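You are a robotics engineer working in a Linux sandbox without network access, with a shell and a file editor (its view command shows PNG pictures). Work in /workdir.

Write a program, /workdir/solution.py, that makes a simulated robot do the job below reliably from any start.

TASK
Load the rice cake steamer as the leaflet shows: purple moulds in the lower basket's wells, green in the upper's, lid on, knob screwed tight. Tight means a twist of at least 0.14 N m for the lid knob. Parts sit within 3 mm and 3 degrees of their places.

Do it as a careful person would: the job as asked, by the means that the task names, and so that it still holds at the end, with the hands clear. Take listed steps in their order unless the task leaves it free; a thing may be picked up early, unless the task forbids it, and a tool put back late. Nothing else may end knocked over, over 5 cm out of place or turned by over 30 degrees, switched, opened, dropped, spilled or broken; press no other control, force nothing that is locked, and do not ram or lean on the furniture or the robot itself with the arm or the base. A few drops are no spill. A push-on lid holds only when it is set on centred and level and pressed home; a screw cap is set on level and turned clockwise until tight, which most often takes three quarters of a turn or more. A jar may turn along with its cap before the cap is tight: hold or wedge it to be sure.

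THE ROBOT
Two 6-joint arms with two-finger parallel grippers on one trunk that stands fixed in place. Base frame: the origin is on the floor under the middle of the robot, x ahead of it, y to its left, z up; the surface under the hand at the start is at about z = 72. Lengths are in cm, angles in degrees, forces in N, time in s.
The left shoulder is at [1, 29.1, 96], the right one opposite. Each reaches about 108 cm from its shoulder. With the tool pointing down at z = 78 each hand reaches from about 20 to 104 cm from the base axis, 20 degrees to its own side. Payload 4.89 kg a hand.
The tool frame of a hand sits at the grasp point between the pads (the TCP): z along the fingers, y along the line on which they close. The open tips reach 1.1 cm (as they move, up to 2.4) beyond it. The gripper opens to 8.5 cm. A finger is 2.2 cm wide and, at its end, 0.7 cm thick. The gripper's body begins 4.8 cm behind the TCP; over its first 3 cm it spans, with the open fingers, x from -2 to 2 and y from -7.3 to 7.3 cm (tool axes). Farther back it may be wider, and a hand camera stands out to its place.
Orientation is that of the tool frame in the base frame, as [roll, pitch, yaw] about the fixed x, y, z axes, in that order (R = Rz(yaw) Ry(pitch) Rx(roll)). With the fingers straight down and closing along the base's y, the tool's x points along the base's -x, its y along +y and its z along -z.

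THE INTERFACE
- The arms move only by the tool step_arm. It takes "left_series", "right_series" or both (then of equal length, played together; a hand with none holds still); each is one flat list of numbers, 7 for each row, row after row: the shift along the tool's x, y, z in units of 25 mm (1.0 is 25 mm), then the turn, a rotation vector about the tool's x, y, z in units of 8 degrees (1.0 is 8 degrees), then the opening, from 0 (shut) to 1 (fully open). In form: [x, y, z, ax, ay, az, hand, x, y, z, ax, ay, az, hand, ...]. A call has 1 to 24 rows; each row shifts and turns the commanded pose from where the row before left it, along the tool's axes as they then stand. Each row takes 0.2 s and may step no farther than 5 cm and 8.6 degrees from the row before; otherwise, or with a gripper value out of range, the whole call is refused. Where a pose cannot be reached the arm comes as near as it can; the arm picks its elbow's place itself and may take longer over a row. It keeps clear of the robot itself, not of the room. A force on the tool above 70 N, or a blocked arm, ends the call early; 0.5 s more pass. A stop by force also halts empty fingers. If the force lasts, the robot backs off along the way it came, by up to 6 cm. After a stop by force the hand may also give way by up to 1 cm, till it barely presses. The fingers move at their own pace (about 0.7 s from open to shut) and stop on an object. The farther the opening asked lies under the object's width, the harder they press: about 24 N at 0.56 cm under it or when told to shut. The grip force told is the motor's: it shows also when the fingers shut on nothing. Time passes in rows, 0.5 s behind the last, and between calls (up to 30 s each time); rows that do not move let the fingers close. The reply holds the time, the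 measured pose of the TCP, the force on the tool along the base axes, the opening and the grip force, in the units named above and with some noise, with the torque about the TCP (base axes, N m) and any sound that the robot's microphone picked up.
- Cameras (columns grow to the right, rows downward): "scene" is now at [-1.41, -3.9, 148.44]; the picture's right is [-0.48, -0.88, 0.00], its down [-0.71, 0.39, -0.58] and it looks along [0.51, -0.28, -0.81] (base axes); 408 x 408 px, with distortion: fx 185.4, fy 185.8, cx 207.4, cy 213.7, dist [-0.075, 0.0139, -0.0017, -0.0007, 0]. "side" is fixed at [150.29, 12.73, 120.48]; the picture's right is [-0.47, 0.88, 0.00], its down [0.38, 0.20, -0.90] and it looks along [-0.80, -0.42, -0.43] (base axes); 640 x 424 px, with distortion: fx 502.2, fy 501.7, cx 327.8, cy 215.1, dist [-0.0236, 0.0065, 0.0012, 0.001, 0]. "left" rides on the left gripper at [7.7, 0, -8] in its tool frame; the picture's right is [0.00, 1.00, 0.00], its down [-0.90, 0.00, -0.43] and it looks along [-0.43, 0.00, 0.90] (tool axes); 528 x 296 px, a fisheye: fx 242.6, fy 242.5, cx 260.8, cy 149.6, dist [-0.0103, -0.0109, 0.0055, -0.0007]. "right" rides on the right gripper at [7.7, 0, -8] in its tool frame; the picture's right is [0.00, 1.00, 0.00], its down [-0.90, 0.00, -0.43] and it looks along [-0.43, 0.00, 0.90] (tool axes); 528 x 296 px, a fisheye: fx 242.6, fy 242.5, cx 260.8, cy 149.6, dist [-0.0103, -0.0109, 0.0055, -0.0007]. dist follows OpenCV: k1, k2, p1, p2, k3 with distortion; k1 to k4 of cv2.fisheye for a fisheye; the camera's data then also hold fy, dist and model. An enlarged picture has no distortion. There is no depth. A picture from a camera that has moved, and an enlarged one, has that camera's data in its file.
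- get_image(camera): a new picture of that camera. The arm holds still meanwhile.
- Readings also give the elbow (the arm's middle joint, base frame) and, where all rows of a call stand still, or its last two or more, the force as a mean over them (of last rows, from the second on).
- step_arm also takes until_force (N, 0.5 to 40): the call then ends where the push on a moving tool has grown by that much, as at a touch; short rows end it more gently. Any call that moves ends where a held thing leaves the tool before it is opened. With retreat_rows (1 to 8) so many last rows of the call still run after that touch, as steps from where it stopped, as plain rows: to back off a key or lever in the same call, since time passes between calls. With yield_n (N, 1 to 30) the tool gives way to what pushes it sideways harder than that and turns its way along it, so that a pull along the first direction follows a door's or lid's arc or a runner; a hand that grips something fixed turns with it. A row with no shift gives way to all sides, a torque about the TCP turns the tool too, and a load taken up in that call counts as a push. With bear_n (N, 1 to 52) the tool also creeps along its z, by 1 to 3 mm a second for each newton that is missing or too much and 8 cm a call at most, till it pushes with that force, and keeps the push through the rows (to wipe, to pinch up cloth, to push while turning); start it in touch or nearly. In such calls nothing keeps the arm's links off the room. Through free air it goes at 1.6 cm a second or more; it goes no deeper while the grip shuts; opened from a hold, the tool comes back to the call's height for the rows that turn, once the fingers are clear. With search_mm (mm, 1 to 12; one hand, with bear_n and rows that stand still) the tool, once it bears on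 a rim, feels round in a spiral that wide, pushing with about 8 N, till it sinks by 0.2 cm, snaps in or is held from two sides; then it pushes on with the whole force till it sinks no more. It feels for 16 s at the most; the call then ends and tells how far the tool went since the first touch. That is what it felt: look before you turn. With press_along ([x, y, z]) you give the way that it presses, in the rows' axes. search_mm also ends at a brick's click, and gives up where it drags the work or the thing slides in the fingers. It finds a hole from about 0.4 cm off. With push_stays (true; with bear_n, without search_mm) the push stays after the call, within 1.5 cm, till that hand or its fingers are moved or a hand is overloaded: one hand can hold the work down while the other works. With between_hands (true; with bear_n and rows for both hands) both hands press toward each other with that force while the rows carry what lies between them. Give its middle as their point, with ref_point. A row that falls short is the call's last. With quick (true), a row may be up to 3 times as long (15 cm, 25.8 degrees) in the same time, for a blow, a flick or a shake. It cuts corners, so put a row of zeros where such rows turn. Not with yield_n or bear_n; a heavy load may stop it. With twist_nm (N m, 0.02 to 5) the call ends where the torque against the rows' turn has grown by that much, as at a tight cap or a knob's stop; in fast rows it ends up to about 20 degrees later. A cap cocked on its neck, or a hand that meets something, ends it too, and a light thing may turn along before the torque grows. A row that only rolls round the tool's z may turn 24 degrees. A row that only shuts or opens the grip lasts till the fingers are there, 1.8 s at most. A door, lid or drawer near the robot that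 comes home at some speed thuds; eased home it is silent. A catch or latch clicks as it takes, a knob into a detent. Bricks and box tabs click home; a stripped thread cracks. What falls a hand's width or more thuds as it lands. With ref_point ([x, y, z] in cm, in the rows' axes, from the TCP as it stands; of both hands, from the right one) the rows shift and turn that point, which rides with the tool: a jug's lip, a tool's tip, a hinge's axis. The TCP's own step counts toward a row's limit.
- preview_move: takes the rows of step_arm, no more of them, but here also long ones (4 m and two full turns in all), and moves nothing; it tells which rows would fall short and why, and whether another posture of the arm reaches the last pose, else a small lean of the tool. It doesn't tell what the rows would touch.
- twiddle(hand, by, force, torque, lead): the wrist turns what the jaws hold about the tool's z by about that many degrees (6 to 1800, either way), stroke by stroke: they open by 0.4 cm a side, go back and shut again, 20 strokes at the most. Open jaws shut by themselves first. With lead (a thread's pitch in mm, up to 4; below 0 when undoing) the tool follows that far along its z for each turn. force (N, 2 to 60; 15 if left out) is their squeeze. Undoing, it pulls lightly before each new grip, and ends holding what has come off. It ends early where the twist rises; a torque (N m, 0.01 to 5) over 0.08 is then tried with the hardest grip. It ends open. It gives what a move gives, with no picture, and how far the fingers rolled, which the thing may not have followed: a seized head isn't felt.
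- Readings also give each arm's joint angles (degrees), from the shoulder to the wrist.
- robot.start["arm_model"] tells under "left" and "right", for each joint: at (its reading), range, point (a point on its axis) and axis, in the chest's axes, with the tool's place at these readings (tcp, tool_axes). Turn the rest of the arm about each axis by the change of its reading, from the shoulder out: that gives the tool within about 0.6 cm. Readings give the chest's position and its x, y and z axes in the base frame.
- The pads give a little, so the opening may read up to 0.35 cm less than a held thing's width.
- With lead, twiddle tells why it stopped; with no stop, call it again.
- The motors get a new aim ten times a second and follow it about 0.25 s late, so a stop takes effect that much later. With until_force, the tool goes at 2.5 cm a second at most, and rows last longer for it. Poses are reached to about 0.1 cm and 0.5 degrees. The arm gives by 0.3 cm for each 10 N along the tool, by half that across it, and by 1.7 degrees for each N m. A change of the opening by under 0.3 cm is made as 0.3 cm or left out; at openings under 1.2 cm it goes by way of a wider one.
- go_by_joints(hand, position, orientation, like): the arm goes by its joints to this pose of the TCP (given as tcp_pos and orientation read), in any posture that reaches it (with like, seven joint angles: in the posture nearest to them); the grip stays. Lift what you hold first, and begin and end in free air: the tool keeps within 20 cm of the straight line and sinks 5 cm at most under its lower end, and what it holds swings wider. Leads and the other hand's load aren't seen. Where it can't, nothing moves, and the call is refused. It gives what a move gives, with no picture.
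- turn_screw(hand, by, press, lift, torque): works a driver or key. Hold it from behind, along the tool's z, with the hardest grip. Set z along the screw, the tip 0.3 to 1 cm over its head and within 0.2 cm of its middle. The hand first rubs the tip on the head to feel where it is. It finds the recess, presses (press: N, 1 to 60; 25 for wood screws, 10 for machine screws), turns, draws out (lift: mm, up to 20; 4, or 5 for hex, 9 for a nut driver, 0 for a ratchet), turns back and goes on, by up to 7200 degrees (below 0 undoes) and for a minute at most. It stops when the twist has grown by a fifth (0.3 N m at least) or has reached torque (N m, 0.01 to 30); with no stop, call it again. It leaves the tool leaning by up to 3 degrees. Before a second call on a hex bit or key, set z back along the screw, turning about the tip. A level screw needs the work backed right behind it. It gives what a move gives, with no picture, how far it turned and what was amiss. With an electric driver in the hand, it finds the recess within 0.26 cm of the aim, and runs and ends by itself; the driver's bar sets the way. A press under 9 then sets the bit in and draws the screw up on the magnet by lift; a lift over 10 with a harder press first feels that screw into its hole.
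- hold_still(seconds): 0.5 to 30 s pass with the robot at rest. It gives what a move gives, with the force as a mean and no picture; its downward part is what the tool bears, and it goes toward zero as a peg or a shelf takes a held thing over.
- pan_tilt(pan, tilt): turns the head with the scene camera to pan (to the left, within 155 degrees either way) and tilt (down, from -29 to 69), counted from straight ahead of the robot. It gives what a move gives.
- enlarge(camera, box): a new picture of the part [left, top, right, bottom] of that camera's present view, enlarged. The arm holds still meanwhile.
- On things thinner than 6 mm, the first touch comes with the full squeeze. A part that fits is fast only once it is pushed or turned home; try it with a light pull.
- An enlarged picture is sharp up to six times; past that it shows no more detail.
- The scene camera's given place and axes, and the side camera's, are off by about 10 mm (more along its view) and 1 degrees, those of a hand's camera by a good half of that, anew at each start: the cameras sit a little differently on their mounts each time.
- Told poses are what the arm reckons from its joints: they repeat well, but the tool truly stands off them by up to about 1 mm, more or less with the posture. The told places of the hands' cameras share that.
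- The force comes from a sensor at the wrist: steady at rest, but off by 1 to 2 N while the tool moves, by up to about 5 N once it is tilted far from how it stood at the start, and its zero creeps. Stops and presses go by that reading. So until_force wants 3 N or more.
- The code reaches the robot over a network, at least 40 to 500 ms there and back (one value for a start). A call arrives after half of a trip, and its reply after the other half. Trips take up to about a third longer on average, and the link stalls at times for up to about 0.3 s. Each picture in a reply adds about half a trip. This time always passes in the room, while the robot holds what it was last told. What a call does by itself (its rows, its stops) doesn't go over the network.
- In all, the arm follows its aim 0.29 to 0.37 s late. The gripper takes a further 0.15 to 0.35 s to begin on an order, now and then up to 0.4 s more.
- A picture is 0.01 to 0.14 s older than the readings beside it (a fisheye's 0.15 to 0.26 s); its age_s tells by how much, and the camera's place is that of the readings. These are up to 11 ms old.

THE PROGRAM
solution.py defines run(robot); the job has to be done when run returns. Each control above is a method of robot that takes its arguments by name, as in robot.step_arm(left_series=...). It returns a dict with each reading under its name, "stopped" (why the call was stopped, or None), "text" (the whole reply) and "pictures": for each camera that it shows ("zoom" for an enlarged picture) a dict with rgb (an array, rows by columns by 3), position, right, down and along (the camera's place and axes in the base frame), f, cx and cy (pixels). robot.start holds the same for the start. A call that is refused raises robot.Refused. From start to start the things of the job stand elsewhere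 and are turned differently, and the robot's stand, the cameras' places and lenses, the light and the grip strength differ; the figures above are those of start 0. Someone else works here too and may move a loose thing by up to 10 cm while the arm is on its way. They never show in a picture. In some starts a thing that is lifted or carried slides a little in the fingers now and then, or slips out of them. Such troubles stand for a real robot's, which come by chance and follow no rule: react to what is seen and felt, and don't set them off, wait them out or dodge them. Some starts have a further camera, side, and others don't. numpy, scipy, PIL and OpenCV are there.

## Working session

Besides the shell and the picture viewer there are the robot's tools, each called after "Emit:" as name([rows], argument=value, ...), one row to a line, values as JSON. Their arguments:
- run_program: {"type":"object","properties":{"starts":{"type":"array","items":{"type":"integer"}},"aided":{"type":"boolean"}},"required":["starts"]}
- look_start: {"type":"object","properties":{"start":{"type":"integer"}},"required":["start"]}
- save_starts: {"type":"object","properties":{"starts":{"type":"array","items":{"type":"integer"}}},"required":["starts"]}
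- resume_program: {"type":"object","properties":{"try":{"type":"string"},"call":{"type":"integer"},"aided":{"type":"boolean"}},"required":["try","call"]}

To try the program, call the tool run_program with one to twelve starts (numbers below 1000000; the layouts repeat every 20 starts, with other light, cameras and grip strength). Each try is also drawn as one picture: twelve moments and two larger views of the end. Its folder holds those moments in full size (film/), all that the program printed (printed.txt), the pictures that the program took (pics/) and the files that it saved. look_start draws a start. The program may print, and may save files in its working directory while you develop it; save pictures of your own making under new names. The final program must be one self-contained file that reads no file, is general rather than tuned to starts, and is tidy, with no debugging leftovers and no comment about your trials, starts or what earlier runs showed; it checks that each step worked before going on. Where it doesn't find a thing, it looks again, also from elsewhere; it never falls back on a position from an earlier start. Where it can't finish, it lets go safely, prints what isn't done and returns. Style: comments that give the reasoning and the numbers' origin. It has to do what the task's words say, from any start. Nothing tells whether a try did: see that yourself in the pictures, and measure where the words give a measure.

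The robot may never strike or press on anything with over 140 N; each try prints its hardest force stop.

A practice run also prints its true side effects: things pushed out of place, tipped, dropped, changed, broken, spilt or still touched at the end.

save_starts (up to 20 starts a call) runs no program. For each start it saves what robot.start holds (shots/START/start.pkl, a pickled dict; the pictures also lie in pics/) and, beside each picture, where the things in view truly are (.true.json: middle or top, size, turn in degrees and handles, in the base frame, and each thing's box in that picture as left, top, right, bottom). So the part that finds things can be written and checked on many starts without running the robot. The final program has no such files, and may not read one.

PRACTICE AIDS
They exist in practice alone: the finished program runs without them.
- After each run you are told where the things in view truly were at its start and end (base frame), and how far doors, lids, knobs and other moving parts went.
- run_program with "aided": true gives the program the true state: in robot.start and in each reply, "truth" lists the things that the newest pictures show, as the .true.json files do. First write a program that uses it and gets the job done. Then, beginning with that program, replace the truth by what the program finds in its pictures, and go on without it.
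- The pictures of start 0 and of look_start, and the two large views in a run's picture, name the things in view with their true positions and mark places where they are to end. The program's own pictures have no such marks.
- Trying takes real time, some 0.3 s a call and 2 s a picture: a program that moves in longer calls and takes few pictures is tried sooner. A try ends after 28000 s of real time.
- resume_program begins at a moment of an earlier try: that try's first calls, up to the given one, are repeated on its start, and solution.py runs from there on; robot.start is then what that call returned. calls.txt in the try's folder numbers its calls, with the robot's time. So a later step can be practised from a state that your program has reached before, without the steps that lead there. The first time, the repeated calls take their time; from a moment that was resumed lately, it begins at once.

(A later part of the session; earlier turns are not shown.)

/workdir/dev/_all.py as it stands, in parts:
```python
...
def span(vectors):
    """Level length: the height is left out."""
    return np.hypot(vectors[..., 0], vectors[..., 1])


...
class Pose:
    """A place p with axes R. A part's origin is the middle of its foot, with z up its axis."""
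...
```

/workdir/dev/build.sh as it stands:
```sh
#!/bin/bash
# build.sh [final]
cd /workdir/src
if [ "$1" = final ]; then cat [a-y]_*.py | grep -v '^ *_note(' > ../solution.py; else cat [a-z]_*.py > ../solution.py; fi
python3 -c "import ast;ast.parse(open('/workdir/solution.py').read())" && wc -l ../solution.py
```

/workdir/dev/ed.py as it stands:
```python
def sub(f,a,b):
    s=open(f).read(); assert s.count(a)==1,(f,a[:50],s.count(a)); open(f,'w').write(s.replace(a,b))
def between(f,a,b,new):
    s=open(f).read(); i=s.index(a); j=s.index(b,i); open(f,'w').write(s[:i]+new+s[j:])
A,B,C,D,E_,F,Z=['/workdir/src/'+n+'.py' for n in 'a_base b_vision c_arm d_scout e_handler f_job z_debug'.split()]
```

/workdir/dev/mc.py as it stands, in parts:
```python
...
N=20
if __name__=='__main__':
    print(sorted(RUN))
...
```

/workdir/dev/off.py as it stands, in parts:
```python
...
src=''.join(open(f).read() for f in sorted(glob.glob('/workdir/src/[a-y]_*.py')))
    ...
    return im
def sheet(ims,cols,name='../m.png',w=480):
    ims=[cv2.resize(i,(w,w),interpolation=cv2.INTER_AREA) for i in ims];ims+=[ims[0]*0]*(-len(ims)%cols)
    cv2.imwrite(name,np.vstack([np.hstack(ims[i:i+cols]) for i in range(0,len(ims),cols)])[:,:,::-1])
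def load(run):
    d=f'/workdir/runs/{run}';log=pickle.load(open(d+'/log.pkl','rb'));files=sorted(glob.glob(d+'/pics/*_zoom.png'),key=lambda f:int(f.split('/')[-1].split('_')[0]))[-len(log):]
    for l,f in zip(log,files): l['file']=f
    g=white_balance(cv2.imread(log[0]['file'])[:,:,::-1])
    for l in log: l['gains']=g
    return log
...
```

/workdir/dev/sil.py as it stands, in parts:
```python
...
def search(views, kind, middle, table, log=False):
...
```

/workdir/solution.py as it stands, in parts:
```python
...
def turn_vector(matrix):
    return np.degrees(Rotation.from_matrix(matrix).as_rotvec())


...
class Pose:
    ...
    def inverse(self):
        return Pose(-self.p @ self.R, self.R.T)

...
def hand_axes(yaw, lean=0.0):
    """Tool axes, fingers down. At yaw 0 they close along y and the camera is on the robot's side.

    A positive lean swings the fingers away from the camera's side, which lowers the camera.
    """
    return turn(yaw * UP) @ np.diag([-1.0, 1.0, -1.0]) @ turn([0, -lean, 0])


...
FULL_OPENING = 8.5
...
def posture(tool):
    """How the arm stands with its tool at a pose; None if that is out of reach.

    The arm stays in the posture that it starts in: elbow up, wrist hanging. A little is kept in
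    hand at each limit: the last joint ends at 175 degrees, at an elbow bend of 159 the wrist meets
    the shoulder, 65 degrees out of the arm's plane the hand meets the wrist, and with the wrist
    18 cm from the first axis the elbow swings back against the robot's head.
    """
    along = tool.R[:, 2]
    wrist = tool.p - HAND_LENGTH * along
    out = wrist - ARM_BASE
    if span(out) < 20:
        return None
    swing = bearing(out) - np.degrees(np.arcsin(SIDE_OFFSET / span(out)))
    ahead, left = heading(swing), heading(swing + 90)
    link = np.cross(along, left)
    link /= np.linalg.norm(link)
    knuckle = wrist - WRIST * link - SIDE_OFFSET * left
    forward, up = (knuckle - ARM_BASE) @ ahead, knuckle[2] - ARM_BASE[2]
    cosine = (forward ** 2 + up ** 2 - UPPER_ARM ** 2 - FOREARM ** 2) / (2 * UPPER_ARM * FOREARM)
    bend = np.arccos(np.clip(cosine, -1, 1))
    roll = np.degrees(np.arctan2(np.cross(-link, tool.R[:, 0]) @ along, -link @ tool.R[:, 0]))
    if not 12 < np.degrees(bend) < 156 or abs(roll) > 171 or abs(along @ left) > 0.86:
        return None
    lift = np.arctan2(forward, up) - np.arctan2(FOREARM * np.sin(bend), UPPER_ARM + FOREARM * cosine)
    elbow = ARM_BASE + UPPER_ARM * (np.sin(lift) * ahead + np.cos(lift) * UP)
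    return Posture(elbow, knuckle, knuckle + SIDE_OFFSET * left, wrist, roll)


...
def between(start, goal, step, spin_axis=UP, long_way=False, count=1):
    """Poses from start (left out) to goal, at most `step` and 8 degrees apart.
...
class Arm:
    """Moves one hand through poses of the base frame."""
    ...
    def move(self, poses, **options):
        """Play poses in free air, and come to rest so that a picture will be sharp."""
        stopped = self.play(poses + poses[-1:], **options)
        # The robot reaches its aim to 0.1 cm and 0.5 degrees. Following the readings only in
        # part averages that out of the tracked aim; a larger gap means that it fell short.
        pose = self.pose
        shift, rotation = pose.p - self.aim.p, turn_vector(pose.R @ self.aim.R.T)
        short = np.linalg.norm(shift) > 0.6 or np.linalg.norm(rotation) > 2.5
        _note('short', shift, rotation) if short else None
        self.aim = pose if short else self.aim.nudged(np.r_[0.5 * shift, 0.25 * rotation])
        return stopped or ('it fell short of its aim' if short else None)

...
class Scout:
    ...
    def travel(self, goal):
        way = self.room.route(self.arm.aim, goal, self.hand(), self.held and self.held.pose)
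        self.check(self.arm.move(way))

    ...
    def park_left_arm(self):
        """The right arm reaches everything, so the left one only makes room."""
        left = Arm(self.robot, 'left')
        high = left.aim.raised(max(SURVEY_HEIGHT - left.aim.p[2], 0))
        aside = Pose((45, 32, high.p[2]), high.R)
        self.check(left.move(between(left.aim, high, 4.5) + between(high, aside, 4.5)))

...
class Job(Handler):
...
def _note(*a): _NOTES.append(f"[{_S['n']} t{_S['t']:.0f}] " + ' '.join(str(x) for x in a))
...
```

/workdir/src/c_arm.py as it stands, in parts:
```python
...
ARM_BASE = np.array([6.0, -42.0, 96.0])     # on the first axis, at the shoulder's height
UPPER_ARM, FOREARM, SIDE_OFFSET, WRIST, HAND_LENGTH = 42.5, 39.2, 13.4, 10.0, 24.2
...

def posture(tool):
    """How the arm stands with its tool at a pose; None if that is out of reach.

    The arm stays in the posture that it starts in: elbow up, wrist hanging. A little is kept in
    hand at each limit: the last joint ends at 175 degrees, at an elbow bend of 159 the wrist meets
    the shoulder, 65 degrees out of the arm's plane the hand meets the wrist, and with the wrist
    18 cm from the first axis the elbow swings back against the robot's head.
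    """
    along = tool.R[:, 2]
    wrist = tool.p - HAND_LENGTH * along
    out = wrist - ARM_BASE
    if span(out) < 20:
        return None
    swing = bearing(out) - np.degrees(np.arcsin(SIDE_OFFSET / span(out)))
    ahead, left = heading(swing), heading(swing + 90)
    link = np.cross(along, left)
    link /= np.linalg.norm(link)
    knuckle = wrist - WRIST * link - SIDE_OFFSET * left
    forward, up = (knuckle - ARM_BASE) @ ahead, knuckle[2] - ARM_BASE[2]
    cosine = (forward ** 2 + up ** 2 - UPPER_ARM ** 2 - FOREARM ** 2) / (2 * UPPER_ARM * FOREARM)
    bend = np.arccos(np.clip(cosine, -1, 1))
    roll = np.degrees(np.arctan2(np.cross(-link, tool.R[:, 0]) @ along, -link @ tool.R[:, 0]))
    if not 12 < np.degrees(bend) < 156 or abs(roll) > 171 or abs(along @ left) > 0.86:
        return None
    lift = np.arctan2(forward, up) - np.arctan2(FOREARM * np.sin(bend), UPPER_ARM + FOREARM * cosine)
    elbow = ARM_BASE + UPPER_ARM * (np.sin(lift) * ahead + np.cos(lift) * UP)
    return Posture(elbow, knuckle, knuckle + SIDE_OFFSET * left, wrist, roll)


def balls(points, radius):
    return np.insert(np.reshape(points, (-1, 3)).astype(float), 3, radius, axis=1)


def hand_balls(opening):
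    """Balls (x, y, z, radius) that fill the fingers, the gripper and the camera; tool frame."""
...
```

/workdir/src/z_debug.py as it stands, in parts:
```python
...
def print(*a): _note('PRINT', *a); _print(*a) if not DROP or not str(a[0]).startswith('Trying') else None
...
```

```bash
cd /workdir && cut -c1-200 runs/035_start214/notes.txt | head -12; grep -B3 -A2 "short" runs/035_start207/notes.txt | cut -c1-200; cd dev; python3 - <<'E'
from off import *
L=load('035_start214')
for l in L[:16]:
    t=Pose(l['p'],l['R']);P=posture(t);print(l['n'],l['tag'],t.p,round(180-t.tilt),round(t.yaw),P and (round(P.roll),P.wrist,round(span(P.wrist-ARM_BASE),1),P.elbow))
E
```

```text
[18 t45] short [ 0.42  1.65 -0.01] [-11.48 -25.49  64.5 ]
[18 t45] PRINT Trying again: the arm stopped (it fell short of its aim).
[35 t86] short [-0.32  3.84  2.72] [-11.51   1.01  26.34]
[35 t86] PRINT Trying again: the arm stopped (it fell short of its aim).
[52 t126] short [-0.32  3.85  2.68] [-11.77   1.17  26.45]
[52 t126] PRINT Trying again: the arm stopped (it fell short of its aim).
[71 t172] short [0.45 1.72 0.05] [-11.84 -25.96  65.41]
[71 t172] PRINT Trying again: the arm stopped (it fell short of its aim).
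[88 t213] short [-0.28  3.8   2.65] [-11.6    1.09  26.56]
[88 t213] PRINT Trying again: the arm stopped (it fell short of its aim).
[105 t253] short [-0.33  3.94  2.64] [-12.02   0.97  26.57]
[105 t253] PRINT Trying again: the arm stopped (it fell short of its aim).
[250 t468] picked knob [ 29.99 -34.38  72.1 ] err [0.09 0.02 0.05] tilt 0.0/0 [0.44 0.   3.53] 12.0 3.28
[253 t478] held knob True [ 0.5  -0.08  3.44] 12.0 err [ 0.14 -0.05  0.11] tilt 0.1/0
[256 t484] lowered -0.63 [-0.01  0.03 -0.63] [-0.4  1.1 -0.2]
[279 t561] short [-0.01 -0.08 -0.67] [0.07 0.07 0.28]
[279 t561] PRINT Trying again: the arm stopped (it fell short of its aim).
[283 t565] refit lid err [0.06 0.04 0.15] tilt 0.0/0
[293 t589] STOP stopped in row 4 (right hand): the torque grew by the amount asked; the commande [] [72.31, -32.93, 90.95] 3.23
3 survey/sweep [ 37.95 -28.01 107.94] 0 -180 (1, array([ 37.91, -27.97, 132.14]), np.float64(34.9), array([-10.91, -42.33, 134.99]))
5 survey/sweep [ 54.02 -28.07 107.98] 0 -180 (1, array([ 54.02, -28.03, 132.18]), np.float64(50.0), array([  5.5 , -42.01, 138.5 ]))
7 survey/sweep [ 70.04 -27.99 108.01] 0 -180 (0, array([ 70.04, -27.95, 132.21]), np.float64(65.6), array([ 21.14, -41.85, 135.71]))
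9 survey/sweep [ 84.01 -28.01 108.03] 0 -180 (0, array([ 84.01, -27.97, 132.23]), np.float64(79.3), array([ 35.3 , -41.76, 126.78]))
11 survey/calibrate [ 33.45 -40.7   85.96] 0 168 (-15, array([ 33.38, -40.82, 110.16]), np.float64(27.4), array([ -8.42, -34.72, 135.31]))
13 survey/calibrate [ 32.61 -39.48  85.99] 0 -102 (-102, array([ 32.58, -39.43, 110.19]), np.float64(26.7), array([ -9.85, -34.74, 134.76]))
15 survey/calibrate [ 29.46 -33.54  89.45] 25 -67 (-102, array([ 25.43, -24.06, 111.35]), np.float64(26.4), array([-11.79, -45.87, 134.4 ]))
17 survey/calibrate [ 31.42 -42.98  85.78] 15 -112 (-119, array([ 29.01, -48.76, 109.16]), np.float64(24.0), array([ -8.58, -24.42, 131.84]))
22 survey/sweep [ 38.03 -27.9  107.92] 0 180 (1, array([ 37.99, -27.77, 132.12]), np.float64(35.0), array([-10.74, -42.43, 135.06]))
24 survey/sweep [ 54.04 -27.98 107.96] 0 180 (1, array([ 54.  , -27.85, 132.16]), np.float64(50.0), array([  5.53, -42.01, 138.5 ]))
26 survey/sweep [ 70.05 -28.07 107.96] 0 180 (1, array([ 70.01, -27.94, 132.16]), np.float64(65.5), array([ 21.11, -41.85, 135.72]))
28 survey/sweep [ 84.02 -28.04 107.94] 0 180 (1, array([ 83.98, -27.91, 132.14]), np.float64(79.2), array([ 35.26, -41.74, 126.83]))
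30 survey/calibrate [ 33.49 -40.66  86.01] 0 168 (-14, array([ 33.56, -40.72, 110.21]), np.float64(27.6), array([ -8.29, -34.91, 135.39]))
32 survey/calibrate [ 32.66 -39.49  86.06] 0 -102 (-102, array([ 32.68, -39.41, 110.26]), np.float64(26.8), array([ -9.8 , -34.82, 134.8 ]))
34 survey/calibrate [ 29.51 -33.54  89.45] 25 -67 (-102, array([ 25.58, -24.14, 111.4 ]), np.float64(26.5), array([-11.79, -45.78, 134.41]))
39 survey/sweep [ 38.   -27.91 107.96] 0 -180 (1, array([ 37.91, -27.74, 132.16]), np.float64(35.0), array([-10.8 , -42.45, 135.04]))
```

```bash
cd /workdir/dev && python3 - <<'E'
from ed import *
sub(C,"_note('short', shift, rotation) if short else None","_note('short', shift, rotation, self.reading['text'][:700].replace('\\n', ' | ')) if short else None")
E
./build.sh; cp ../solution.py /tmp/keep.py; cat >> ../solution.py <<'E'
TRIES = 3
_play = Arm.play
def _pplay(self, poses, **o):
    if self.side == 'right' and 2 < len(poses) <= 24:
        series = []
        for before, pose in zip([self.aim] + poses, poses):
            row = before.inverse() * pose
            series += [*(row.p / 2.5), *(turn_vector(row.R) / 8), self.opening / FULL_OPENING]
        t = self.robot._r.preview_move(right_series=[float(v) for v in series])['text']
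        if 'short' in t: _note('PREVIEW', t[:600].replace('\n', ' | '), [(p.p.round(0).tolist(), posture(p) and round(posture(p).roll), posture(p) and round(span(posture(p).wrist-ARM_BASE)), posture(p) and posture(p).elbow.round(0).tolist()) for p in poses[::2]])
    return _play(self, poses, **o)
Arm.play = _pplay
E
```

```text
2075 ../solution.py
```

Emit:
run_program(starts=[214], aided=true)

```text
start 214: the program ran to its end; ended at 128 s after 81 calls; force stops 0; side effects: none; picture: runs/036_start214/film.png
truly, at the start (base frame, cm): steamer pot middle [69.8, -34.0, 74.7], turned 180.0 degrees; steamer basket middle [95.2, -35.9, 74.4], turned 142.0 degrees; purple cake mould middle [64.6, -19.4, 73.4], turned 34.0 degrees; purple cake mould middle [77.5, -18.3, 73.4], turned 75.0 degrees; purple cake mould middle [44.7, -20.0, 73.4], turned 69.0 degrees; purple cake mould middle [55.2, -35.3, 73.4], turned 133.0 degrees; purple cake mould middle [90.3, -18.0, 73.4], turned 173.0 degrees; steamer basket middle [33.3, -40.7, 74.4], turned -70.0 degrees; green cake mould middle [51.4, -20.6, 73.4], turned -34.0 degrees; green cake mould middle [63.0, -12.8, 73.4], turned 161.0 degrees; green cake mould middle [36.2, -22.5, 73.4], turned -75.0 degrees; green cake mould middle [29.4, -21.4, 73.4], turned 102.0 degrees; green cake mould middle [36.8, -13.9, 73.4], turned -119.0 degrees; steamer lid middle [107.0, -19.1, 73.9], turned -179.0 degrees; lid knob middle [29.1, -15.6, 73.4], turned -95.0 degrees; steamer leaflet middle [72.0, -53.8, 85.3], turned -180.0 degrees
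truly, at the end (base frame, cm): steamer pot middle [69.8, -34.0, 74.7], turned 180.0 degrees; steamer basket middle [95.2, -35.9, 74.4], turned 142.0 degrees; purple cake mould middle [64.6, -19.4, 73.4], turned 34.0 degrees; purple cake mould middle [77.5, -18.3, 73.4], turned 75.0 degrees; purple cake mould middle [44.7, -20.0, 73.4], turned 69.0 degrees; purple cake mould middle [55.2, -35.3, 73.4], turned 133.0 degrees; purple cake mould middle [90.3, -18.0, 73.4], turned 173.0 degrees; steamer basket middle [33.3, -40.7, 74.4], turned -70.0 degrees; green cake mould middle [51.4, -20.6, 73.4], turned -34.0 degrees; green cake mould middle [63.0, -12.8, 73.4], turned 161.0 degrees; green cake mould middle [36.2, -22.5, 73.4], turned -75.0 degrees; green cake mould middle [29.4, -21.4, 73.4], turned 102.0 degrees; green cake mould middle [36.8, -13.9, 73.4], turned -119.0 degrees; steamer lid middle [107.0, -19.1, 73.9], turned -179.0 degrees; lid knob middle [29.1, -15.6, 73.4], turned -95.0 degrees
Trying again: the arm stopped (it fell short of its aim).
Trying again: the arm stopped (it fell short of its aim).
Stopped: the arm stopped (it fell short of its aim). Not done: the lower basket, the purple moulds, the upper basket, the green moulds, the lid, the knob.
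```

```bash
cd /workdir && cp /tmp/keep.py solution.py; grep -v "no row\|None of\|none of" runs/036_start214/notes.txt | cut -c1-1100 | head -8
```

```text
[15 t36] PREVIEW right hand would fall short: row 10, 11, 12, 13, 14, 15 (row 10: the arm would meet the robot's body; short by 0.9 cm and 5.0 degrees; no clear posture reaches the last pose from here; it does with the tool turned by [-15.0, 1.0, -3.0] degrees about the base axes) [([29.0, -34.0, 90.0], -102, 25, [-15.0, -45.0, 133.0]), ([29.0, -36.0, 91.0], -104, 23, [-20.0, -40.0, 129.0]), ([29.0, -38.0, 91.0], -107, 21, [-23.0, -33.0, 126.0]), ([29.0, -39.0, 92.0], -110, 20, [-23.0, -25.0, 123.0]), ([29.0, -41.0, 93.0], -112, 20, [-19.0, -19.0, 122.0]), ([29.0, -42.0, 93.0], -111, 20, [-15.0, -16.0, 122.0]), ([29.0, -44.0, 91.0], -109, 20, [-13.0, -14.0, 122.0]), ([29.0, -45.0, 90.0], -106, 20, [-9.0, -12.0, 122.0])]
[16 t40] short [-0.35  3.86  2.64] [-11.8    0.93  26.67] t: 40.4 | left_tcp_pos: [44.98, 31.97, 107.99] | left_orientation: [180.0, 0.0, -180.0] | left_force: [0.0, 0.0, -0.4] | left_torque: [0.01, -0.02, 0.01] | left_gripper_width: 8.51 | left_grasp_force: 0.0 | left_joint angles: [-5.0, -14.9, 0.0, 112.0, 97.1, 90.0, -5.0] | left_elbow: [-4.81, 40.31, 137.08] | right_tcp_pos: [29.05, -40.91, 92.89] | right_orientation: [-174.3, 4.7, -109.3] | right_force: [0.3, 0.0, -0.2] | right_torque: [-0.02, 0.05, 0.01] | right_gripper_width: 8.51 | right_grasp_force: 0.0 | right_joint angles: [-41.7, -52.6, 0.0, 150.7, 101.6, 83.5, -111.9] | right_elbow: [-18.69, -18.99, 121.82] | right hand out of reach, approached as far as the arm can: row 10 (row 10: the arm would meet the robot's body;
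[16 t40] PRINT Trying again: the arm stopped (it fell short of its aim).
[32 t77] PREVIEW right hand would fall short: row 10, 11, 12, 13, 14, 15 (row 10: the arm would meet the robot's body; short by 0.9 cm and 6.0 degrees; no clear posture reaches the last pose from here; it does with the tool turned by [-15.0, 1.0, -3.0] degrees about the base axes) [([29.0, -34.0, 90.0], -102, 25, [-15.0, -45.0, 133.0]), ([29.0, -36.0, 91.0], -104, 23, [-20.0, -40.0, 129.0]), ([29.0, -38.0, 91.0], -107, 21, [-23.0, -33.0, 126.0]), ([29.0, -39.0, 92.0], -109, 20, [-23.0, -25.0, 123.0]), ([29.0, -41.0, 93.0], -112, 20, [-19.0, -19.0, 122.0]), ([29.0, -42.0, 93.0], -111, 20, [-15.0, -16.0, 122.0]), ([29.0, -44.0, 91.0], -109, 20, [-13.0, -14.0, 122.0]), ([29.0, -45.0, 90.0], -106, 20, [-10.0, -12.0, 122.0])]
[33 t82] short [-0.32  3.81  2.72] [-11.51   1.06  26.01] t: 81.5 | left_tcp_pos: [44.97, 31.97, 107.99] | left_orientation: [180.0, 0.0, -180.0] | left_force: [-0.5, 0.0, -0.2] | left_torque: [0.0, -0.07, 0.0] | left_gripper_width: 8.51 | left_grasp_force: 0.0 | left_joint angles: [-5.0, -14.9, 0.0, 112.0, 97.1, 90.0, -5.0] | left_elbow: [-4.8, 40.31, 137.12] | right_tcp_pos: [29.08, -40.95, 92.97] | right_orientation: [-174.5, 4.9, -110.0] | right_force: [-0.1, 0.7, 0.3] | right_torque: [-0.12, 0.0, -0.02] | right_gripper_width: 8.51 | right_grasp_force: 0.0 | right_joint angles: [-41.7, -52.4, 0.0, 150.5, 101.5, 83.5, -111.2] | right_elbow: [-18.72, -19.1, 122.02] | right hand out of reach, approached as far as the arm can: row 10 (row 10: the arm would meet the robot's body; sh
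[33 t82] PRINT Trying again: the arm stopped (it fell short of its aim).
[49 t118] PREVIEW right hand would fall short: row 10, 11, 12, 13, 14, 15 (row 10: the arm would meet the robot's body; short by 0.9 cm and 6.0 degrees; no clear posture reaches the last pose from here; it does with the tool turned by [-15.0, 1.0, -3.0] degrees about the base axes) [([29.0, -34.0, 90.0], -102, 25, [-15.0, -45.0, 133.0]), ([29.0, -36.0, 91.0], -104, 23, [-20.0, -40.0, 129.0]), ([29.0, -38.0, 91.0], -107, 21, [-23.0, -33.0, 126.0]), ([29.0, -39.0, 92.0], -110, 20, [-23.0, -25.0, 123.0]), ([29.0, -41.0, 93.0], -112, 20, [-19.0, -19.0, 122.0]), ([29.0, -42.0, 93.0], -111, 20, [-15.0, -16.0, 122.0]), ([29.0, -44.0, 91.0], -109, 20, [-13.0, -14.0, 122.0]), ([29.0, -45.0, 90.0], -106, 20, [-9.0, -12.0, 122.0])]
[50 t123] short [-0.35  3.85  2.64] [-12.08   0.84  26.93] t: 122.9 | left_tcp_pos: [44.97, 31.97, 107.99] | left_orientation: [180.0, 0.0, -180.0] | left_force: [0.2, -0.3, -0.1] | left_torque: [0.05, 0.03, -0.01] | left_gripper_width: 8.51 | left_grasp_force: 0.0 | left_joint angles: [-5.0, -14.9, 0.0, 112.0, 97.1, 90.0, -5.0] | left_elbow: [-4.8, 40.31, 137.1] | right_tcp_pos: [29.04, -40.94, 92.89] | right_orientation: [-174.1, 4.5, -109.0] | right_force: [-0.1, 0.0, 0.2] | right_torque: [-0.01, 0.0, 0.0] | right_gripper_width: 8.51 | right_grasp_force: 0.1 | right_joint angles: [-41.8, -52.9, 0.0, 150.8, 101.7, 83.5, -112.3] | right_elbow: [-18.82, -18.92, 121.6] | right hand out of reach, approached as far as the arm can: row 10 (row 10: the arm would meet the robot's body; sh
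```

```bash
cd /workdir && cat src/[a-y]_*.py | grep -v '^ *_note(' > solution.py && cat >> solution.py <<'E'
import pickle, re
_posture = posture
def run(robot):
    job = Job(robot); job.park_left_arm(); arm = job.arm; rng = np.random.default_rng(int(robot.start['right_tcp_pos'][0] * 100)); out = []
    for home in [Pose((40, -28, 100), hand_axes(0)), Pose((36, -40, 88), hand_axes(-90)), Pose((36, -25, 88), hand_axes(90)), Pose((34, -50, 92), hand_axes(-20))]:
        job.travel(home)
        for _ in range(220):
            goal = Pose((rng.uniform(20, 48), rng.uniform(-62, -5), rng.uniform(74, 112)), hand_axes(rng.uniform(0, 360), rng.uniform(-55, 55)))
            poses = between(arm.aim, goal, 2.0)[:24]
            ok = [posture(p) is not None for p in poses] + [False]
            poses = poses[:ok.index(False)]
            if not poses: continue
            series = []
            for before, pose in zip([arm.aim] + poses, poses):
                row = before.inverse() * pose
                series += [*(row.p / 2.5), *(turn_vector(row.R) / 8), 1.0]
            t = robot.preview_move(right_series=[float(v) for v in series])['text']
            out.append(([(p.p, p.R) for p in poses], t))
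    pickle.dump(out, open('probe.pkl', 'wb')); print(len(out), robot.start['text'][-200:])
E
sed -i 's/    if span(out) < 20:/    if span(out) < 15:/' solution.py
```

```text
(no output)
```

Emit:
run_program(starts=[214,3], aided=true)

```text
start 214: the program ran to its end; ended at 95 s after 885 calls; force stops 0; side effects: none; picture: runs/037_start214/film.png
truly, at the start (base frame, cm): steamer pot middle [69.8, -34.0, 74.7], turned 180.0 degrees; steamer basket middle [95.2, -35.9, 74.4], turned 142.0 degrees; purple cake mould middle [64.6, -19.4, 73.4], turned 34.0 degrees; purple cake mould middle [77.5, -18.3, 73.4], turned 75.0 degrees; purple cake mould middle [44.7, -20.0, 73.4], turned 69.0 degrees; purple cake mould middle [55.2, -35.3, 73.4], turned 133.0 degrees; purple cake mould middle [90.3, -18.0, 73.4], turned 173.0 degrees; steamer basket middle [33.3, -40.7, 74.4], turned -70.0 degrees; green cake mould middle [51.4, -20.6, 73.4], turned -34.0 degrees; green cake mould middle [63.0, -12.8, 73.4], turned 161.0 degrees; green cake mould middle [36.2, -22.5, 73.4], turned -75.0 degrees; green cake mould middle [29.4, -21.4, 73.4], turned 102.0 degrees; green cake mould middle [36.8, -13.9, 73.4], turned -119.0 degrees; steamer lid middle [107.0, -19.1, 73.9], turned -179.0 degrees; lid knob middle [29.1, -15.6, 73.4], turned -95.0 degrees; steamer leaflet middle [72.0, -53.8, 85.3], turned -180.0 degrees
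truly, at the end (base frame, cm): steamer pot middle [69.8, -34.0, 74.7], turned 180.0 degrees; steamer basket middle [95.2, -35.9, 74.4], turned 142.0 degrees; purple cake mould middle [64.6, -19.4, 73.4], turned 34.0 degrees; purple cake mould middle [77.5, -18.3, 73.4], turned 75.0 degrees; purple cake mould middle [44.7, -20.0, 73.4], turned 69.0 degrees; purple cake mould middle [55.2, -35.3, 73.4], turned 133.0 degrees; purple cake mould middle [90.3, -18.0, 73.4], turned 173.0 degrees; steamer basket middle [33.3, -40.7, 74.4], turned -70.0 degrees; green cake mould middle [51.4, -20.6, 73.4], turned -34.0 degrees; green cake mould middle [63.0, -12.8, 73.4], turned 161.0 degrees; green cake mould middle [36.2, -22.5, 73.4], turned -75.0 degrees; green cake mould middle [29.4, -21.4, 73.4], turned 102.0 degrees; green cake mould middle [36.8, -13.9, 73.4], turned -119.0 degrees; steamer lid middle [107.0, -19.1, 73.9], turned -179.0 degrees; lid knob middle [29.1, -15.6, 73.4], turned -95.0 degrees; steamer leaflet middle [72.0, -53.8, 85.3], turned -180.0 degrees
880 104.5, 101.8, 90.1, -12.9]
right_elbow: [4.09, -40.91, 138.36]
chest position: [-0.0, -0.01, 96.01]
chest axes: [[1.0, 0.0004, 0.0], [-0.0004, 1.0, 0.0], [0.0, 0.0, 1.0]]
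head pan, tilt: [-30.6, 53.0]

start 3: the program ran to its end; ended at 158 s after 885 calls; force stops 0; side effects: none; picture: runs/037_start3/film.png
truly, at the start (base frame, cm): steamer pot middle [72.0, -32.7, 74.7], turned -180.0 degrees; steamer basket middle [95.2, -35.9, 74.4], turned 142.0 degrees; purple cake mould middle [87.8, -12.6, 73.4], turned -118.0 degrees; purple cake mould middle [90.0, -18.9, 73.4], turned 180.0 degrees; purple cake mould middle [59.0, -11.8, 73.4], turned -173.0 degrees; purple cake mould middle [67.1, -11.7, 73.4], turned 172.0 degrees; purple cake mould middle [72.7, -19.3, 73.4], turned 172.0 degrees; steamer basket middle [47.7, -35.5, 74.4], turned -147.0 degrees; green cake mould middle [39.3, -13.9, 73.4], turned 130.0 degrees; green cake mould middle [55.1, -18.2, 73.4], turned -47.0 degrees; green cake mould middle [30.0, -22.8, 73.4], turned -15.0 degrees; green cake mould middle [30.7, -33.1, 73.4], turned 175.0 degrees; green cake mould middle [74.7, -11.4, 73.4], turned 165.0 degrees; steamer lid middle [108.7, -17.7, 73.9], turned 178.0 degrees; lid knob middle [45.8, -14.9, 73.4], turned -131.0 degrees; steamer leaflet middle [77.7, -54.7, 85.3], turned -180.0 degrees
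truly, at the end (base frame, cm): steamer pot middle [72.0, -32.7, 74.7], turned -180.0 degrees; steamer basket middle [95.2, -35.9, 74.4], turned 142.0 degrees; purple cake mould middle [87.8, -12.6, 73.4], turned -118.0 degrees; purple cake mould middle [90.0, -18.9, 73.4], turned 180.0 degrees; purple cake mould middle [59.0, -11.8, 73.4], turned -173.0 degrees; purple cake mould middle [67.1, -11.7, 73.4], turned 172.0 degrees; purple cake mould middle [72.7, -19.3, 73.4], turned 172.0 degrees; steamer basket middle [47.7, -35.5, 74.4], turned -147.0 degrees; green cake mould middle [39.3, -13.9, 73.4], turned 130.0 degrees; green cake mould middle [55.1, -18.2, 73.4], turned -47.0 degrees; green cake mould middle [30.0, -22.8, 73.4], turned -15.0 degrees; green cake mould middle [30.7, -33.1, 73.4], turned 175.0 degrees; green cake mould middle [74.7, -11.4, 73.4], turned 165.0 degrees; steamer lid middle [108.7, -17.7, 73.9], turned 178.0 degrees; lid knob middle [45.8, -14.9, 73.4], turned -131.0 degrees
880  114.8, 110.9, 90.0, -25.9]
right_elbow: [3.71, -40.1, 138.38]
chest position: [-0.0, -0.02, 95.99]
chest axes: [[1.0, 0.0004, 0.0], [-0.0004, 1.0, 0.0], [0.0, 0.0, 1.0]]
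head pan, tilt: [-16.3, 49.9]
```

```bash
cd /workdir/dev && cat > pr.py <<'E'
from off import *
import re,collections
exec(src[src.index('def posture'):src.index('def balls')].replace('span(out) < 20','span(out) < 15'))
good=[];bad=[]
for d in glob.glob('/workdir/runs/037_start*'):
    for poses,t in pickle.load(open(d+'/probe.pkl','rb')):
        m=re.search(r'\(row (\d+): ([^;]*);',t);k=int(m[1])-1 if m else len(poses)
        good+=[Pose(*p) for p in poses[:k]]
        if m: bad.append((Pose(*poses[k]),m[2],d[-3:]))
print(len(good),collections.Counter(b[1] for b in bad))
if __name__=='__main__':
  import matplotlib;matplotlib.use('Agg');import matplotlib.pyplot as P
E
python3 - <<'E'
import os;os.chdir('/workdir/dev')
from pr import *
for t,why,s in sorted(bad,key=lambda b:(b[1],posture(b[0]).elbow[1]))[::max(len(bad)//60,1)]:
    q=posture(t);print(s,why[-22:],t.p.round(0),'lean',round(180-t.tilt),'elbow',q.elbow.round(0),'wrist',q.wrist.round(0),round(span(q.wrist-ARM_BASE)),'kn',q.knuckle.round(0),'roll',round(q.roll))
E
```

```text
23002 Counter({"the arm would meet the robot's body": 57})
rt3  meet the robot's body [ 24. -27.  83.] lean 40 elbow [ -3. -38. 137.] wrist [ 33. -39. 101.] 27 kn [ 20. -48. 107.] roll -5
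rt3  meet the robot's body [23. -9. 76.] lean 8 elbow [ 14. -36. 137.] wrist [ 24. -12. 100.] 34 kn [ 24. -29. 100.] roll -70
rt3  meet the robot's body [ 25. -33.  88.] lean 3 elbow [-23. -35. 127.] wrist [ 26. -33. 112.] 22 kn [ 13. -44. 113.] roll -10
rt3  meet the robot's body [ 24. -34.  85.] lean 19 elbow [-13. -34. 133.] wrist [ 31. -38. 108.] 25 kn [ 17. -47. 112.] roll -8
rt3  meet the robot's body [ 24. -28.  95.] lean 32 elbow [-17. -31. 130.] wrist [ 31. -39. 115.] 26 kn [ 18. -47. 120.] roll 17
214  meet the robot's body [ 27. -38.  86.] lean 26 elbow [ -7. -29. 134.] wrist [ 32. -48. 107.] 26 kn [ 16. -51. 112.] roll 8
rt3  meet the robot's body [ 28. -24.  92.] lean 47 elbow [-14. -29. 131.] wrist [ 30. -42. 109.] 24 kn [ 16. -48. 114.] roll 41
214  meet the robot's body [ 30. -30.  89.] lean 20 elbow [-20. -29. 127.] wrist [ 27. -38. 112.] 22 kn [ 12. -45. 112.] roll -15
rt3  meet the robot's body [ 24. -50.  86.] lean 36 elbow [  4. -27. 136.] wrist [ 22. -65. 106.] 28 kn [  8. -58. 111.] roll -7
214  meet the robot's body [ 25. -39.  87.] lean 31 elbow [ -7. -26. 133.] wrist [ 30. -50. 107.] 25 kn [ 14. -52. 112.] roll 21
rt3  meet the robot's body [ 25. -35.  89.] lean 7 elbow [-23. -26. 122.] wrist [ 25. -37. 113.] 20 kn [ 10. -44. 114.] roll -123
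rt3  meet the robot's body [ 28. -36.  90.] lean 9 elbow [-23. -24. 122.] wrist [ 25. -39. 114.] 20 kn [ 10. -44. 114.] roll -46
rt3  meet the robot's body [ 29. -39.  88.] lean 9 elbow [-18. -22. 125.] wrist [ 27. -42. 112.] 21 kn [ 10. -46. 112.] roll -103
rt3  meet the robot's body [ 21. -32. 103.] lean 15 elbow [-24. -22. 119.] wrist [ 23. -38. 126.] 18 kn [  8. -43. 129.] roll 29
214  meet the robot's body [ 27. -32. 100.] lean 22 elbow [-20. -20. 121.] wrist [ 26. -41. 122.] 20 kn [ 10. -45. 124.] roll 58
rt3  meet the robot's body [ 31. -43.  90.] lean 23 elbow [ -8. -20. 129.] wrist [ 28. -52. 112.] 24 kn [ 11. -51. 115.] roll -104
rt3  meet the robot's body [ 28. -38.  92.] lean 10 elbow [-21. -18. 119.] wrist [ 25. -41. 116.] 19 kn [  8. -44. 116.] roll 75
rt3  meet the robot's body [ 27. -35. 105.] lean 41 elbow [ -9. -18. 128.] wrist [ 27. -51. 123.] 23 kn [ 12. -51. 129.] roll 16
214  meet the robot's body [ 30. -41.  90.] lean 15 elbow [-14. -18. 125.] wrist [ 27. -46. 113.] 21 kn [ 10. -47. 114.] roll 1
rt3  meet the robot's body [ 33. -43.  95.] lean 35 elbow [ -5. -17. 129.] wrist [ 26. -55. 114.] 24 kn [ 10. -52. 118.] roll -138
rt3  meet the robot's body [ 28. -44.  86.] lean 27 elbow [ -2. -17. 129.] wrist [ 24. -55. 107.] 22 kn [  9. -50. 111.] roll 29
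rt3  meet the robot's body [ 27. -42.  97.] lean 3 elbow [-18. -17. 120.] wrist [ 25. -43. 121.] 19 kn [  9. -45. 121.] roll -84
rt3  meet the robot's body [ 26. -46.  94.] lean 19 elbow [ -6. -17. 128.] wrist [ 27. -54. 117.] 24 kn [ 10. -51. 120.] roll -121
rt3  meet the robot's body [ 30. -44.  98.] lean 36 elbow [ -2. -15. 128.] wrist [ 24. -57. 117.] 24 kn [  9. -52. 122.] roll -128
rt3  meet the robot's body [ 28. -44.  93.] lean 10 elbow [-19. -15. 118.] wrist [ 24. -42. 117.] 18 kn [  8. -44. 115.] roll -29
rt3  meet the robot's body [ 26. -47.  89.] lean 2 elbow [-11. -15. 124.] wrist [ 26. -48. 113.] 21 kn [  9. -47. 113.] roll -78
214  meet the robot's body [ 27. -42.  91.] lean 6 elbow [-19. -15. 117.] wrist [ 24. -42. 115.] 18 kn [  8. -44. 115.] roll -53
rt3  meet the robot's body [ 29. -39.  98.] lean 13 elbow [-19. -15. 117.] wrist [ 24. -42. 122.] 18 kn [  7. -44. 122.] roll 42
214  meet the robot's body [ 23. -44.  92.] lean 8 elbow [-13. -14. 122.] wrist [ 26. -47. 116.] 20 kn [  9. -46. 117.] roll 146
rt3  meet the robot's body [ 29. -41.  92.] lean 11 elbow [-16. -14. 119.] wrist [ 25. -44. 115.] 19 kn [  8. -45. 115.] roll 75
214  meet the robot's body [ 28. -36. 101.] lean 24 elbow [-15. -14. 120.] wrist [ 25. -45. 123.] 19 kn [  8. -45. 125.] roll -112
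rt3  meet the robot's body [ 30. -42.  96.] lean 18 elbow [-20. -13. 113.] wrist [ 22. -40. 119.] 17 kn [  6. -42. 116.] roll -86
rt3  meet the robot's body [ 25. -28.  99.] lean 28 elbow [-21. -13. 112.] wrist [ 21. -38. 121.] 15 kn [  5. -40. 123.] roll -91
214  meet the robot's body [ 32. -40.  96.] lean 22 elbow [-14. -12. 119.] wrist [ 25. -46. 119.] 19 kn [  8. -45. 119.] roll -119
214  meet the robot's body [ 28. -48.  91.] lean 9 elbow [ -9. -12. 121.] wrist [ 24. -49. 115.] 20 kn [  8. -46. 114.] roll 69
214  meet the robot's body [ 28. -41.  97.] lean 15 elbow [-18. -11. 112.] wrist [ 22. -41. 120.] 16 kn [  6. -42. 118.] roll 108
214  meet the robot's body [ 30. -44.  94.] lean 30 elbow [ -2. -11. 124.] wrist [ 23. -54. 115.] 21 kn [  8. -49. 118.] roll 3
214  meet the robot's body [ 29. -39.  97.] lean 16 elbow [-18. -11. 112.] wrist [ 22. -41. 120.] 16 kn [  5. -41. 119.] roll -22
214  meet the robot's body [ 35. -50. 103.] lean 27 elbow [ -9. -11. 121.] wrist [ 24. -49. 125.] 20 kn [  8. -46. 122.] roll -57
rt3  meet the robot's body [ 30. -39. 103.] lean 28 elbow [ -8. -11. 121.] wrist [ 24. -49. 125.] 19 kn [  8. -46. 128.] roll 22
rt3  meet the robot's body [ 25. -54. 100.] lean 10 elbow [ -8. -10. 120.] wrist [ 24. -50. 124.] 20 kn [  8. -46. 122.] roll -151
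214  meet the robot's body [ 29. -44.  94.] lean 14 elbow [-11. -10. 119.] wrist [ 24. -48. 117.] 19 kn [  8. -45. 118.] roll 38
rt3  meet the robot's body [ 23. -44. 110.] lean 3 elbow [-12. -10. 118.] wrist [ 22. -43. 135.] 16 kn [  6. -41. 134.] roll 128
214  meet the robot's body [ 23. -55.  92.] lean 5 elbow [ -3. -10. 123.] wrist [ 23. -53. 116.] 20 kn [  7. -47. 115.] roll 1
214  meet the robot's body [ 35. -43. 100.] lean 31 elbow [-10. -10. 118.] wrist [ 24. -48. 121.] 19 kn [  7. -45. 120.] roll -78
rt3  meet the robot's body [ 25. -49.  99.] lean 19 elbow [  1. -10. 123.] wrist [ 22. -56. 122.] 21 kn [  7. -48. 125.] roll 3
214  meet the robot's body [ 33. -51. 102.] lean 27 elbow [-10.  -9. 118.] wrist [ 23. -47. 123.] 18 kn [  7. -44. 120.] roll -128
rt3  meet the robot's body [ 26. -51.  99.] lean 14 elbow [-10.  -9. 117.] wrist [ 23. -46. 123.] 18 kn [  7. -44. 120.] roll -158
214  meet the robot's body [ 28. -38. 106.] lean 17 elbow [-13.  -8. 114.] wrist [ 21. -42. 129.] 15 kn [  5. -40. 129.] roll -80
rt3  meet the robot's body [ 34. -43.  97.] lean 29 elbow [-11.  -8. 116.] wrist [ 23. -47. 119.] 18 kn [  7. -44. 118.] roll 40
rt3  meet the robot's body [ 31. -51.  93.] lean 22 elbow [ -1.  -8. 121.] wrist [ 22. -54. 115.] 20 kn [  7. -46. 116.] roll 53
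rt3  meet the robot's body [ 31. -50.  96.] lean 26 elbow [  1.  -8. 121.] wrist [ 21. -54. 118.] 20 kn [  7. -46. 119.] roll 45
rt3  meet the robot's body [ 30. -43.  91.] lean 18 elbow [-14.  -8. 112.] wrist [ 22. -44. 114.] 17 kn [  6. -42. 113.] roll -65
rt3  meet the robot's body [ 27. -46.  97.] lean 12 elbow [-11.  -8. 114.] wrist [ 23. -45. 121.] 17 kn [  6. -42. 120.] roll -42
rt3  meet the robot's body [ 29. -51. 103.] lean 20 elbow [ -9.  -7. 116.] wrist [ 22. -46. 126.] 17 kn [  6. -43. 123.] roll -42
rt3  meet the robot's body [ 23. -38. 106.] lean 18 elbow [ -6.  -7. 116.] wrist [ 21. -45. 129.] 16 kn [  5. -41. 132.] roll 28
214  meet the robot's body [ 33. -46.  98.] lean 28 elbow [ -9.  -5. 110.] wrist [ 21. -45. 119.] 16 kn [  5. -40. 117.] roll -63
```

```bash
cd /workdir/dev && python3 - <<'E'
from pr import *
im=np.full((700,1400,3),255,np.uint8)
def hand_min(t):
    H=hand_balls(8.5);P=t(H[:,:3]);i=np.argmin(span(P-ARM_BASE)-H[:,3]);return span(P[i]-ARM_BASE)-H[i,3],P[i]
def pt(t,c,r):
    e=posture(t).elbow;cv2.circle(im,(int(400+e[0]*10),int(-e[1]*10)),r,c,-1)
    d,P=hand_min(t);cv2.circle(im,(int(750+d*20),int(650-(P[2]-70)*10)),r,c,-1) if e[1]<-24 else None
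for x in range(-30,31,10): cv2.line(im,(400+x*10,0),(400+x*10,700),(220,220,220));cv2.putText(im,str(x),(400+x*10,690),0,.5,(0,0,0))
for y in range(0,70,10): cv2.line(im,(50,y*10),(700,y*10),(220,220,220));cv2.putText(im,str(-y),(10,y*10+5),0,.5,(0,0,0))
for x in range(0,31,5): cv2.line(im,(750+x*20,0),(750+x*20,700),(220,220,220));cv2.putText(im,str(x),(750+x*20,690),0,.5,(0,0,0))
for z in range(70,130,10): cv2.putText(im,str(z),(715,650-(z-70)*10),0,.5,(0,0,0))
for t in good: pt(t,(0,160,0),1)
for t,w,s in bad: pt(t,(0,0,255) if s=='214' else (255,0,0),4)
cv2.imwrite('../m.png',im)
for t,w,s in bad:
    if posture(t).elbow[1]<-24: d,P=hand_min(t);print(round(d,1),P.round(0),posture(t).elbow.round(0))
E
```

```text
23002 Counter({"the arm would meet the robot's body": 57})
15.0 [ 22. -43.  89.] [ -7. -29. 134.]
15.5 [ 21. -31.  97.] [-20. -29. 127.]
12.7 [ 19. -42.  91.] [ -7. -26. 133.]
11.5 [ 17. -32.  97.] [-23. -35. 127.]
18.9 [ 23. -31.  97.] [-14. -29. 131.]
16.3 [ 21. -29.  94.] [ -3. -38. 137.]
27.6 [ 25. -18.  84.] [ 14. -36. 137.]
12.7 [ 19. -33.  97.] [-13. -34. 133.]
13.0 [ 18. -36.  93.] [-23. -26. 122.]
15.3 [ 20. -34.  98.] [-17. -31. 130.]
14.4 [ 22. -49.  98.] [  4. -27. 136.]
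```

View /workdir/m.png

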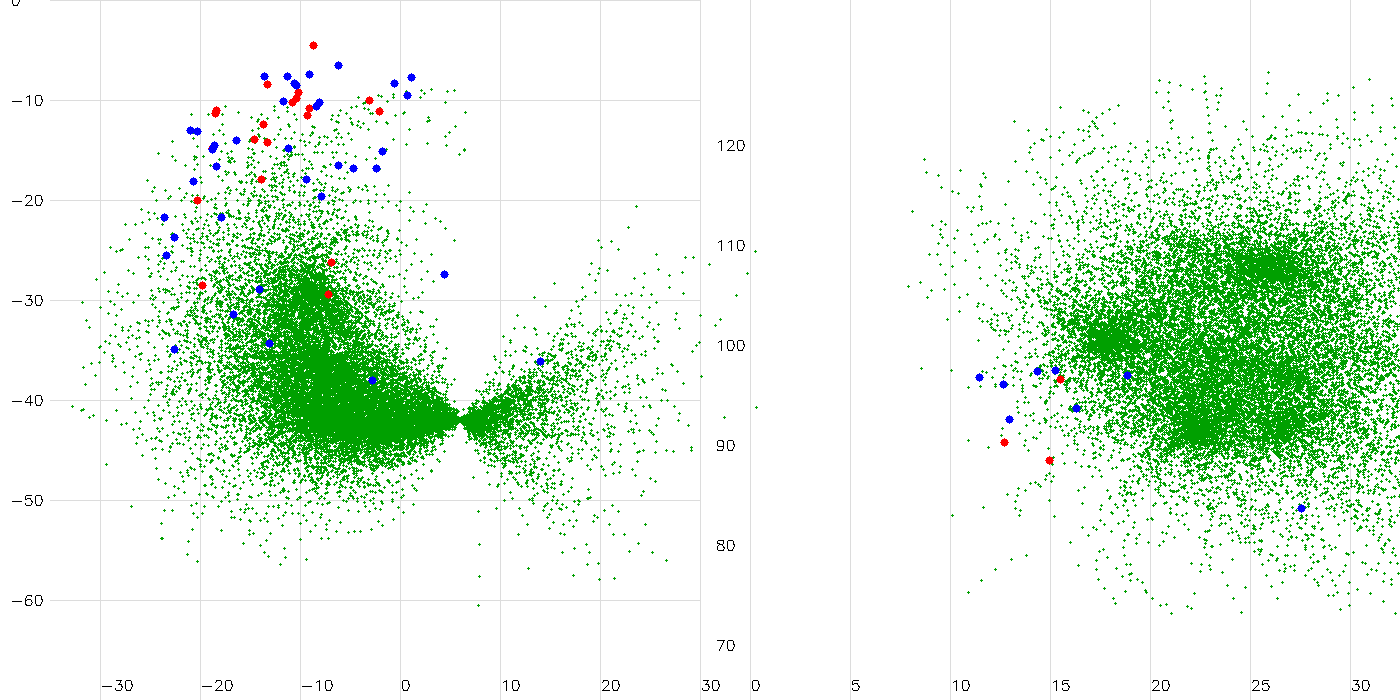

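```bash
cd /workdir/dev && python3 - <<'E'
from pr import *
def seg(t,off):
    q=posture(t);left=(q.heel-q.knuckle)/SIDE_OFFSET;return np.linspace(ARM_BASE,q.elbow,12)+off*left
B=[b[0] for b in bad];G=[g for g in good if posture(g).elbow[1]>-27 and posture(g).elbow[0]<10]
print(len(G))
for off in (0,13.8,18):
  SB=np.array([seg(t,off) for t in B]);SG=np.array([seg(t,off) for t in G])
  for xm in (-15,-10,-5,0):
    db=span(SB-(xm,0,0)).min(1);dg=span(SG-(xm,0,0)).min(1)
    print(off,xm,'good pct',np.percentile(dg,(0,1,10)).round(1),'bad pct',np.percentile(db,(0,25,50,60,70,80)).round(1))
E
```

```text
23002 Counter({"the arm would meet the robot's body": 57})
1411
0 -15 good pct [10.9 12.3 16.7] bad pct [ 7.8 12.4 15.6 18.2 20.3 24.6]
0 -10 good pct [10.8 12.1 16.2] bad pct [ 4.8 10.9 16.7 17.3 18.8 26.2]
0 -5 good pct [ 9.7 11.2 16.6] bad pct [ 5.9 11.5 17.1 19.8 20.8 28. ]
0 0 good pct [ 9.1 10.8 18.8] bad pct [ 7.8 14.2 20.2 22.2 24.4 28.4]
13.8 -15 good pct [ 4.6  7.8 12.7] bad pct [ 5.5 13.  17.3 19.3 22.  25.7]
13.8 -10 good pct [ 2.3  6.  10.9] bad pct [ 3.6  9.6 13.8 15.2 18.7 22.2]
13.8 -5 good pct [2.8 5.6 9.9] bad pct [ 3.5  7.1 10.5 13.9 17.4 19.4]
13.8 0 good pct [3.7 5.7 9.8] bad pct [ 1.8  6.5 10.5 13.3 14.9 17.8]
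18 -15 good pct [ 3.3  6.7 11.1] bad pct [ 7.1 13.  19.9 21.7 23.3 26.6]
18 -10 good pct [1.2 4.5 9.3] bad pct [ 2.3 10.5 15.6 17.4 18.7 22.6]
18 -5 good pct [0.3 3.5 8.1] bad pct [ 0.6  7.3 12.4 13.6 16.  19.5]
18 0 good pct [1.6 3.4 7.5] bad pct [ 2.4  5.9  8.9 11.9 15.2 17.1]
```

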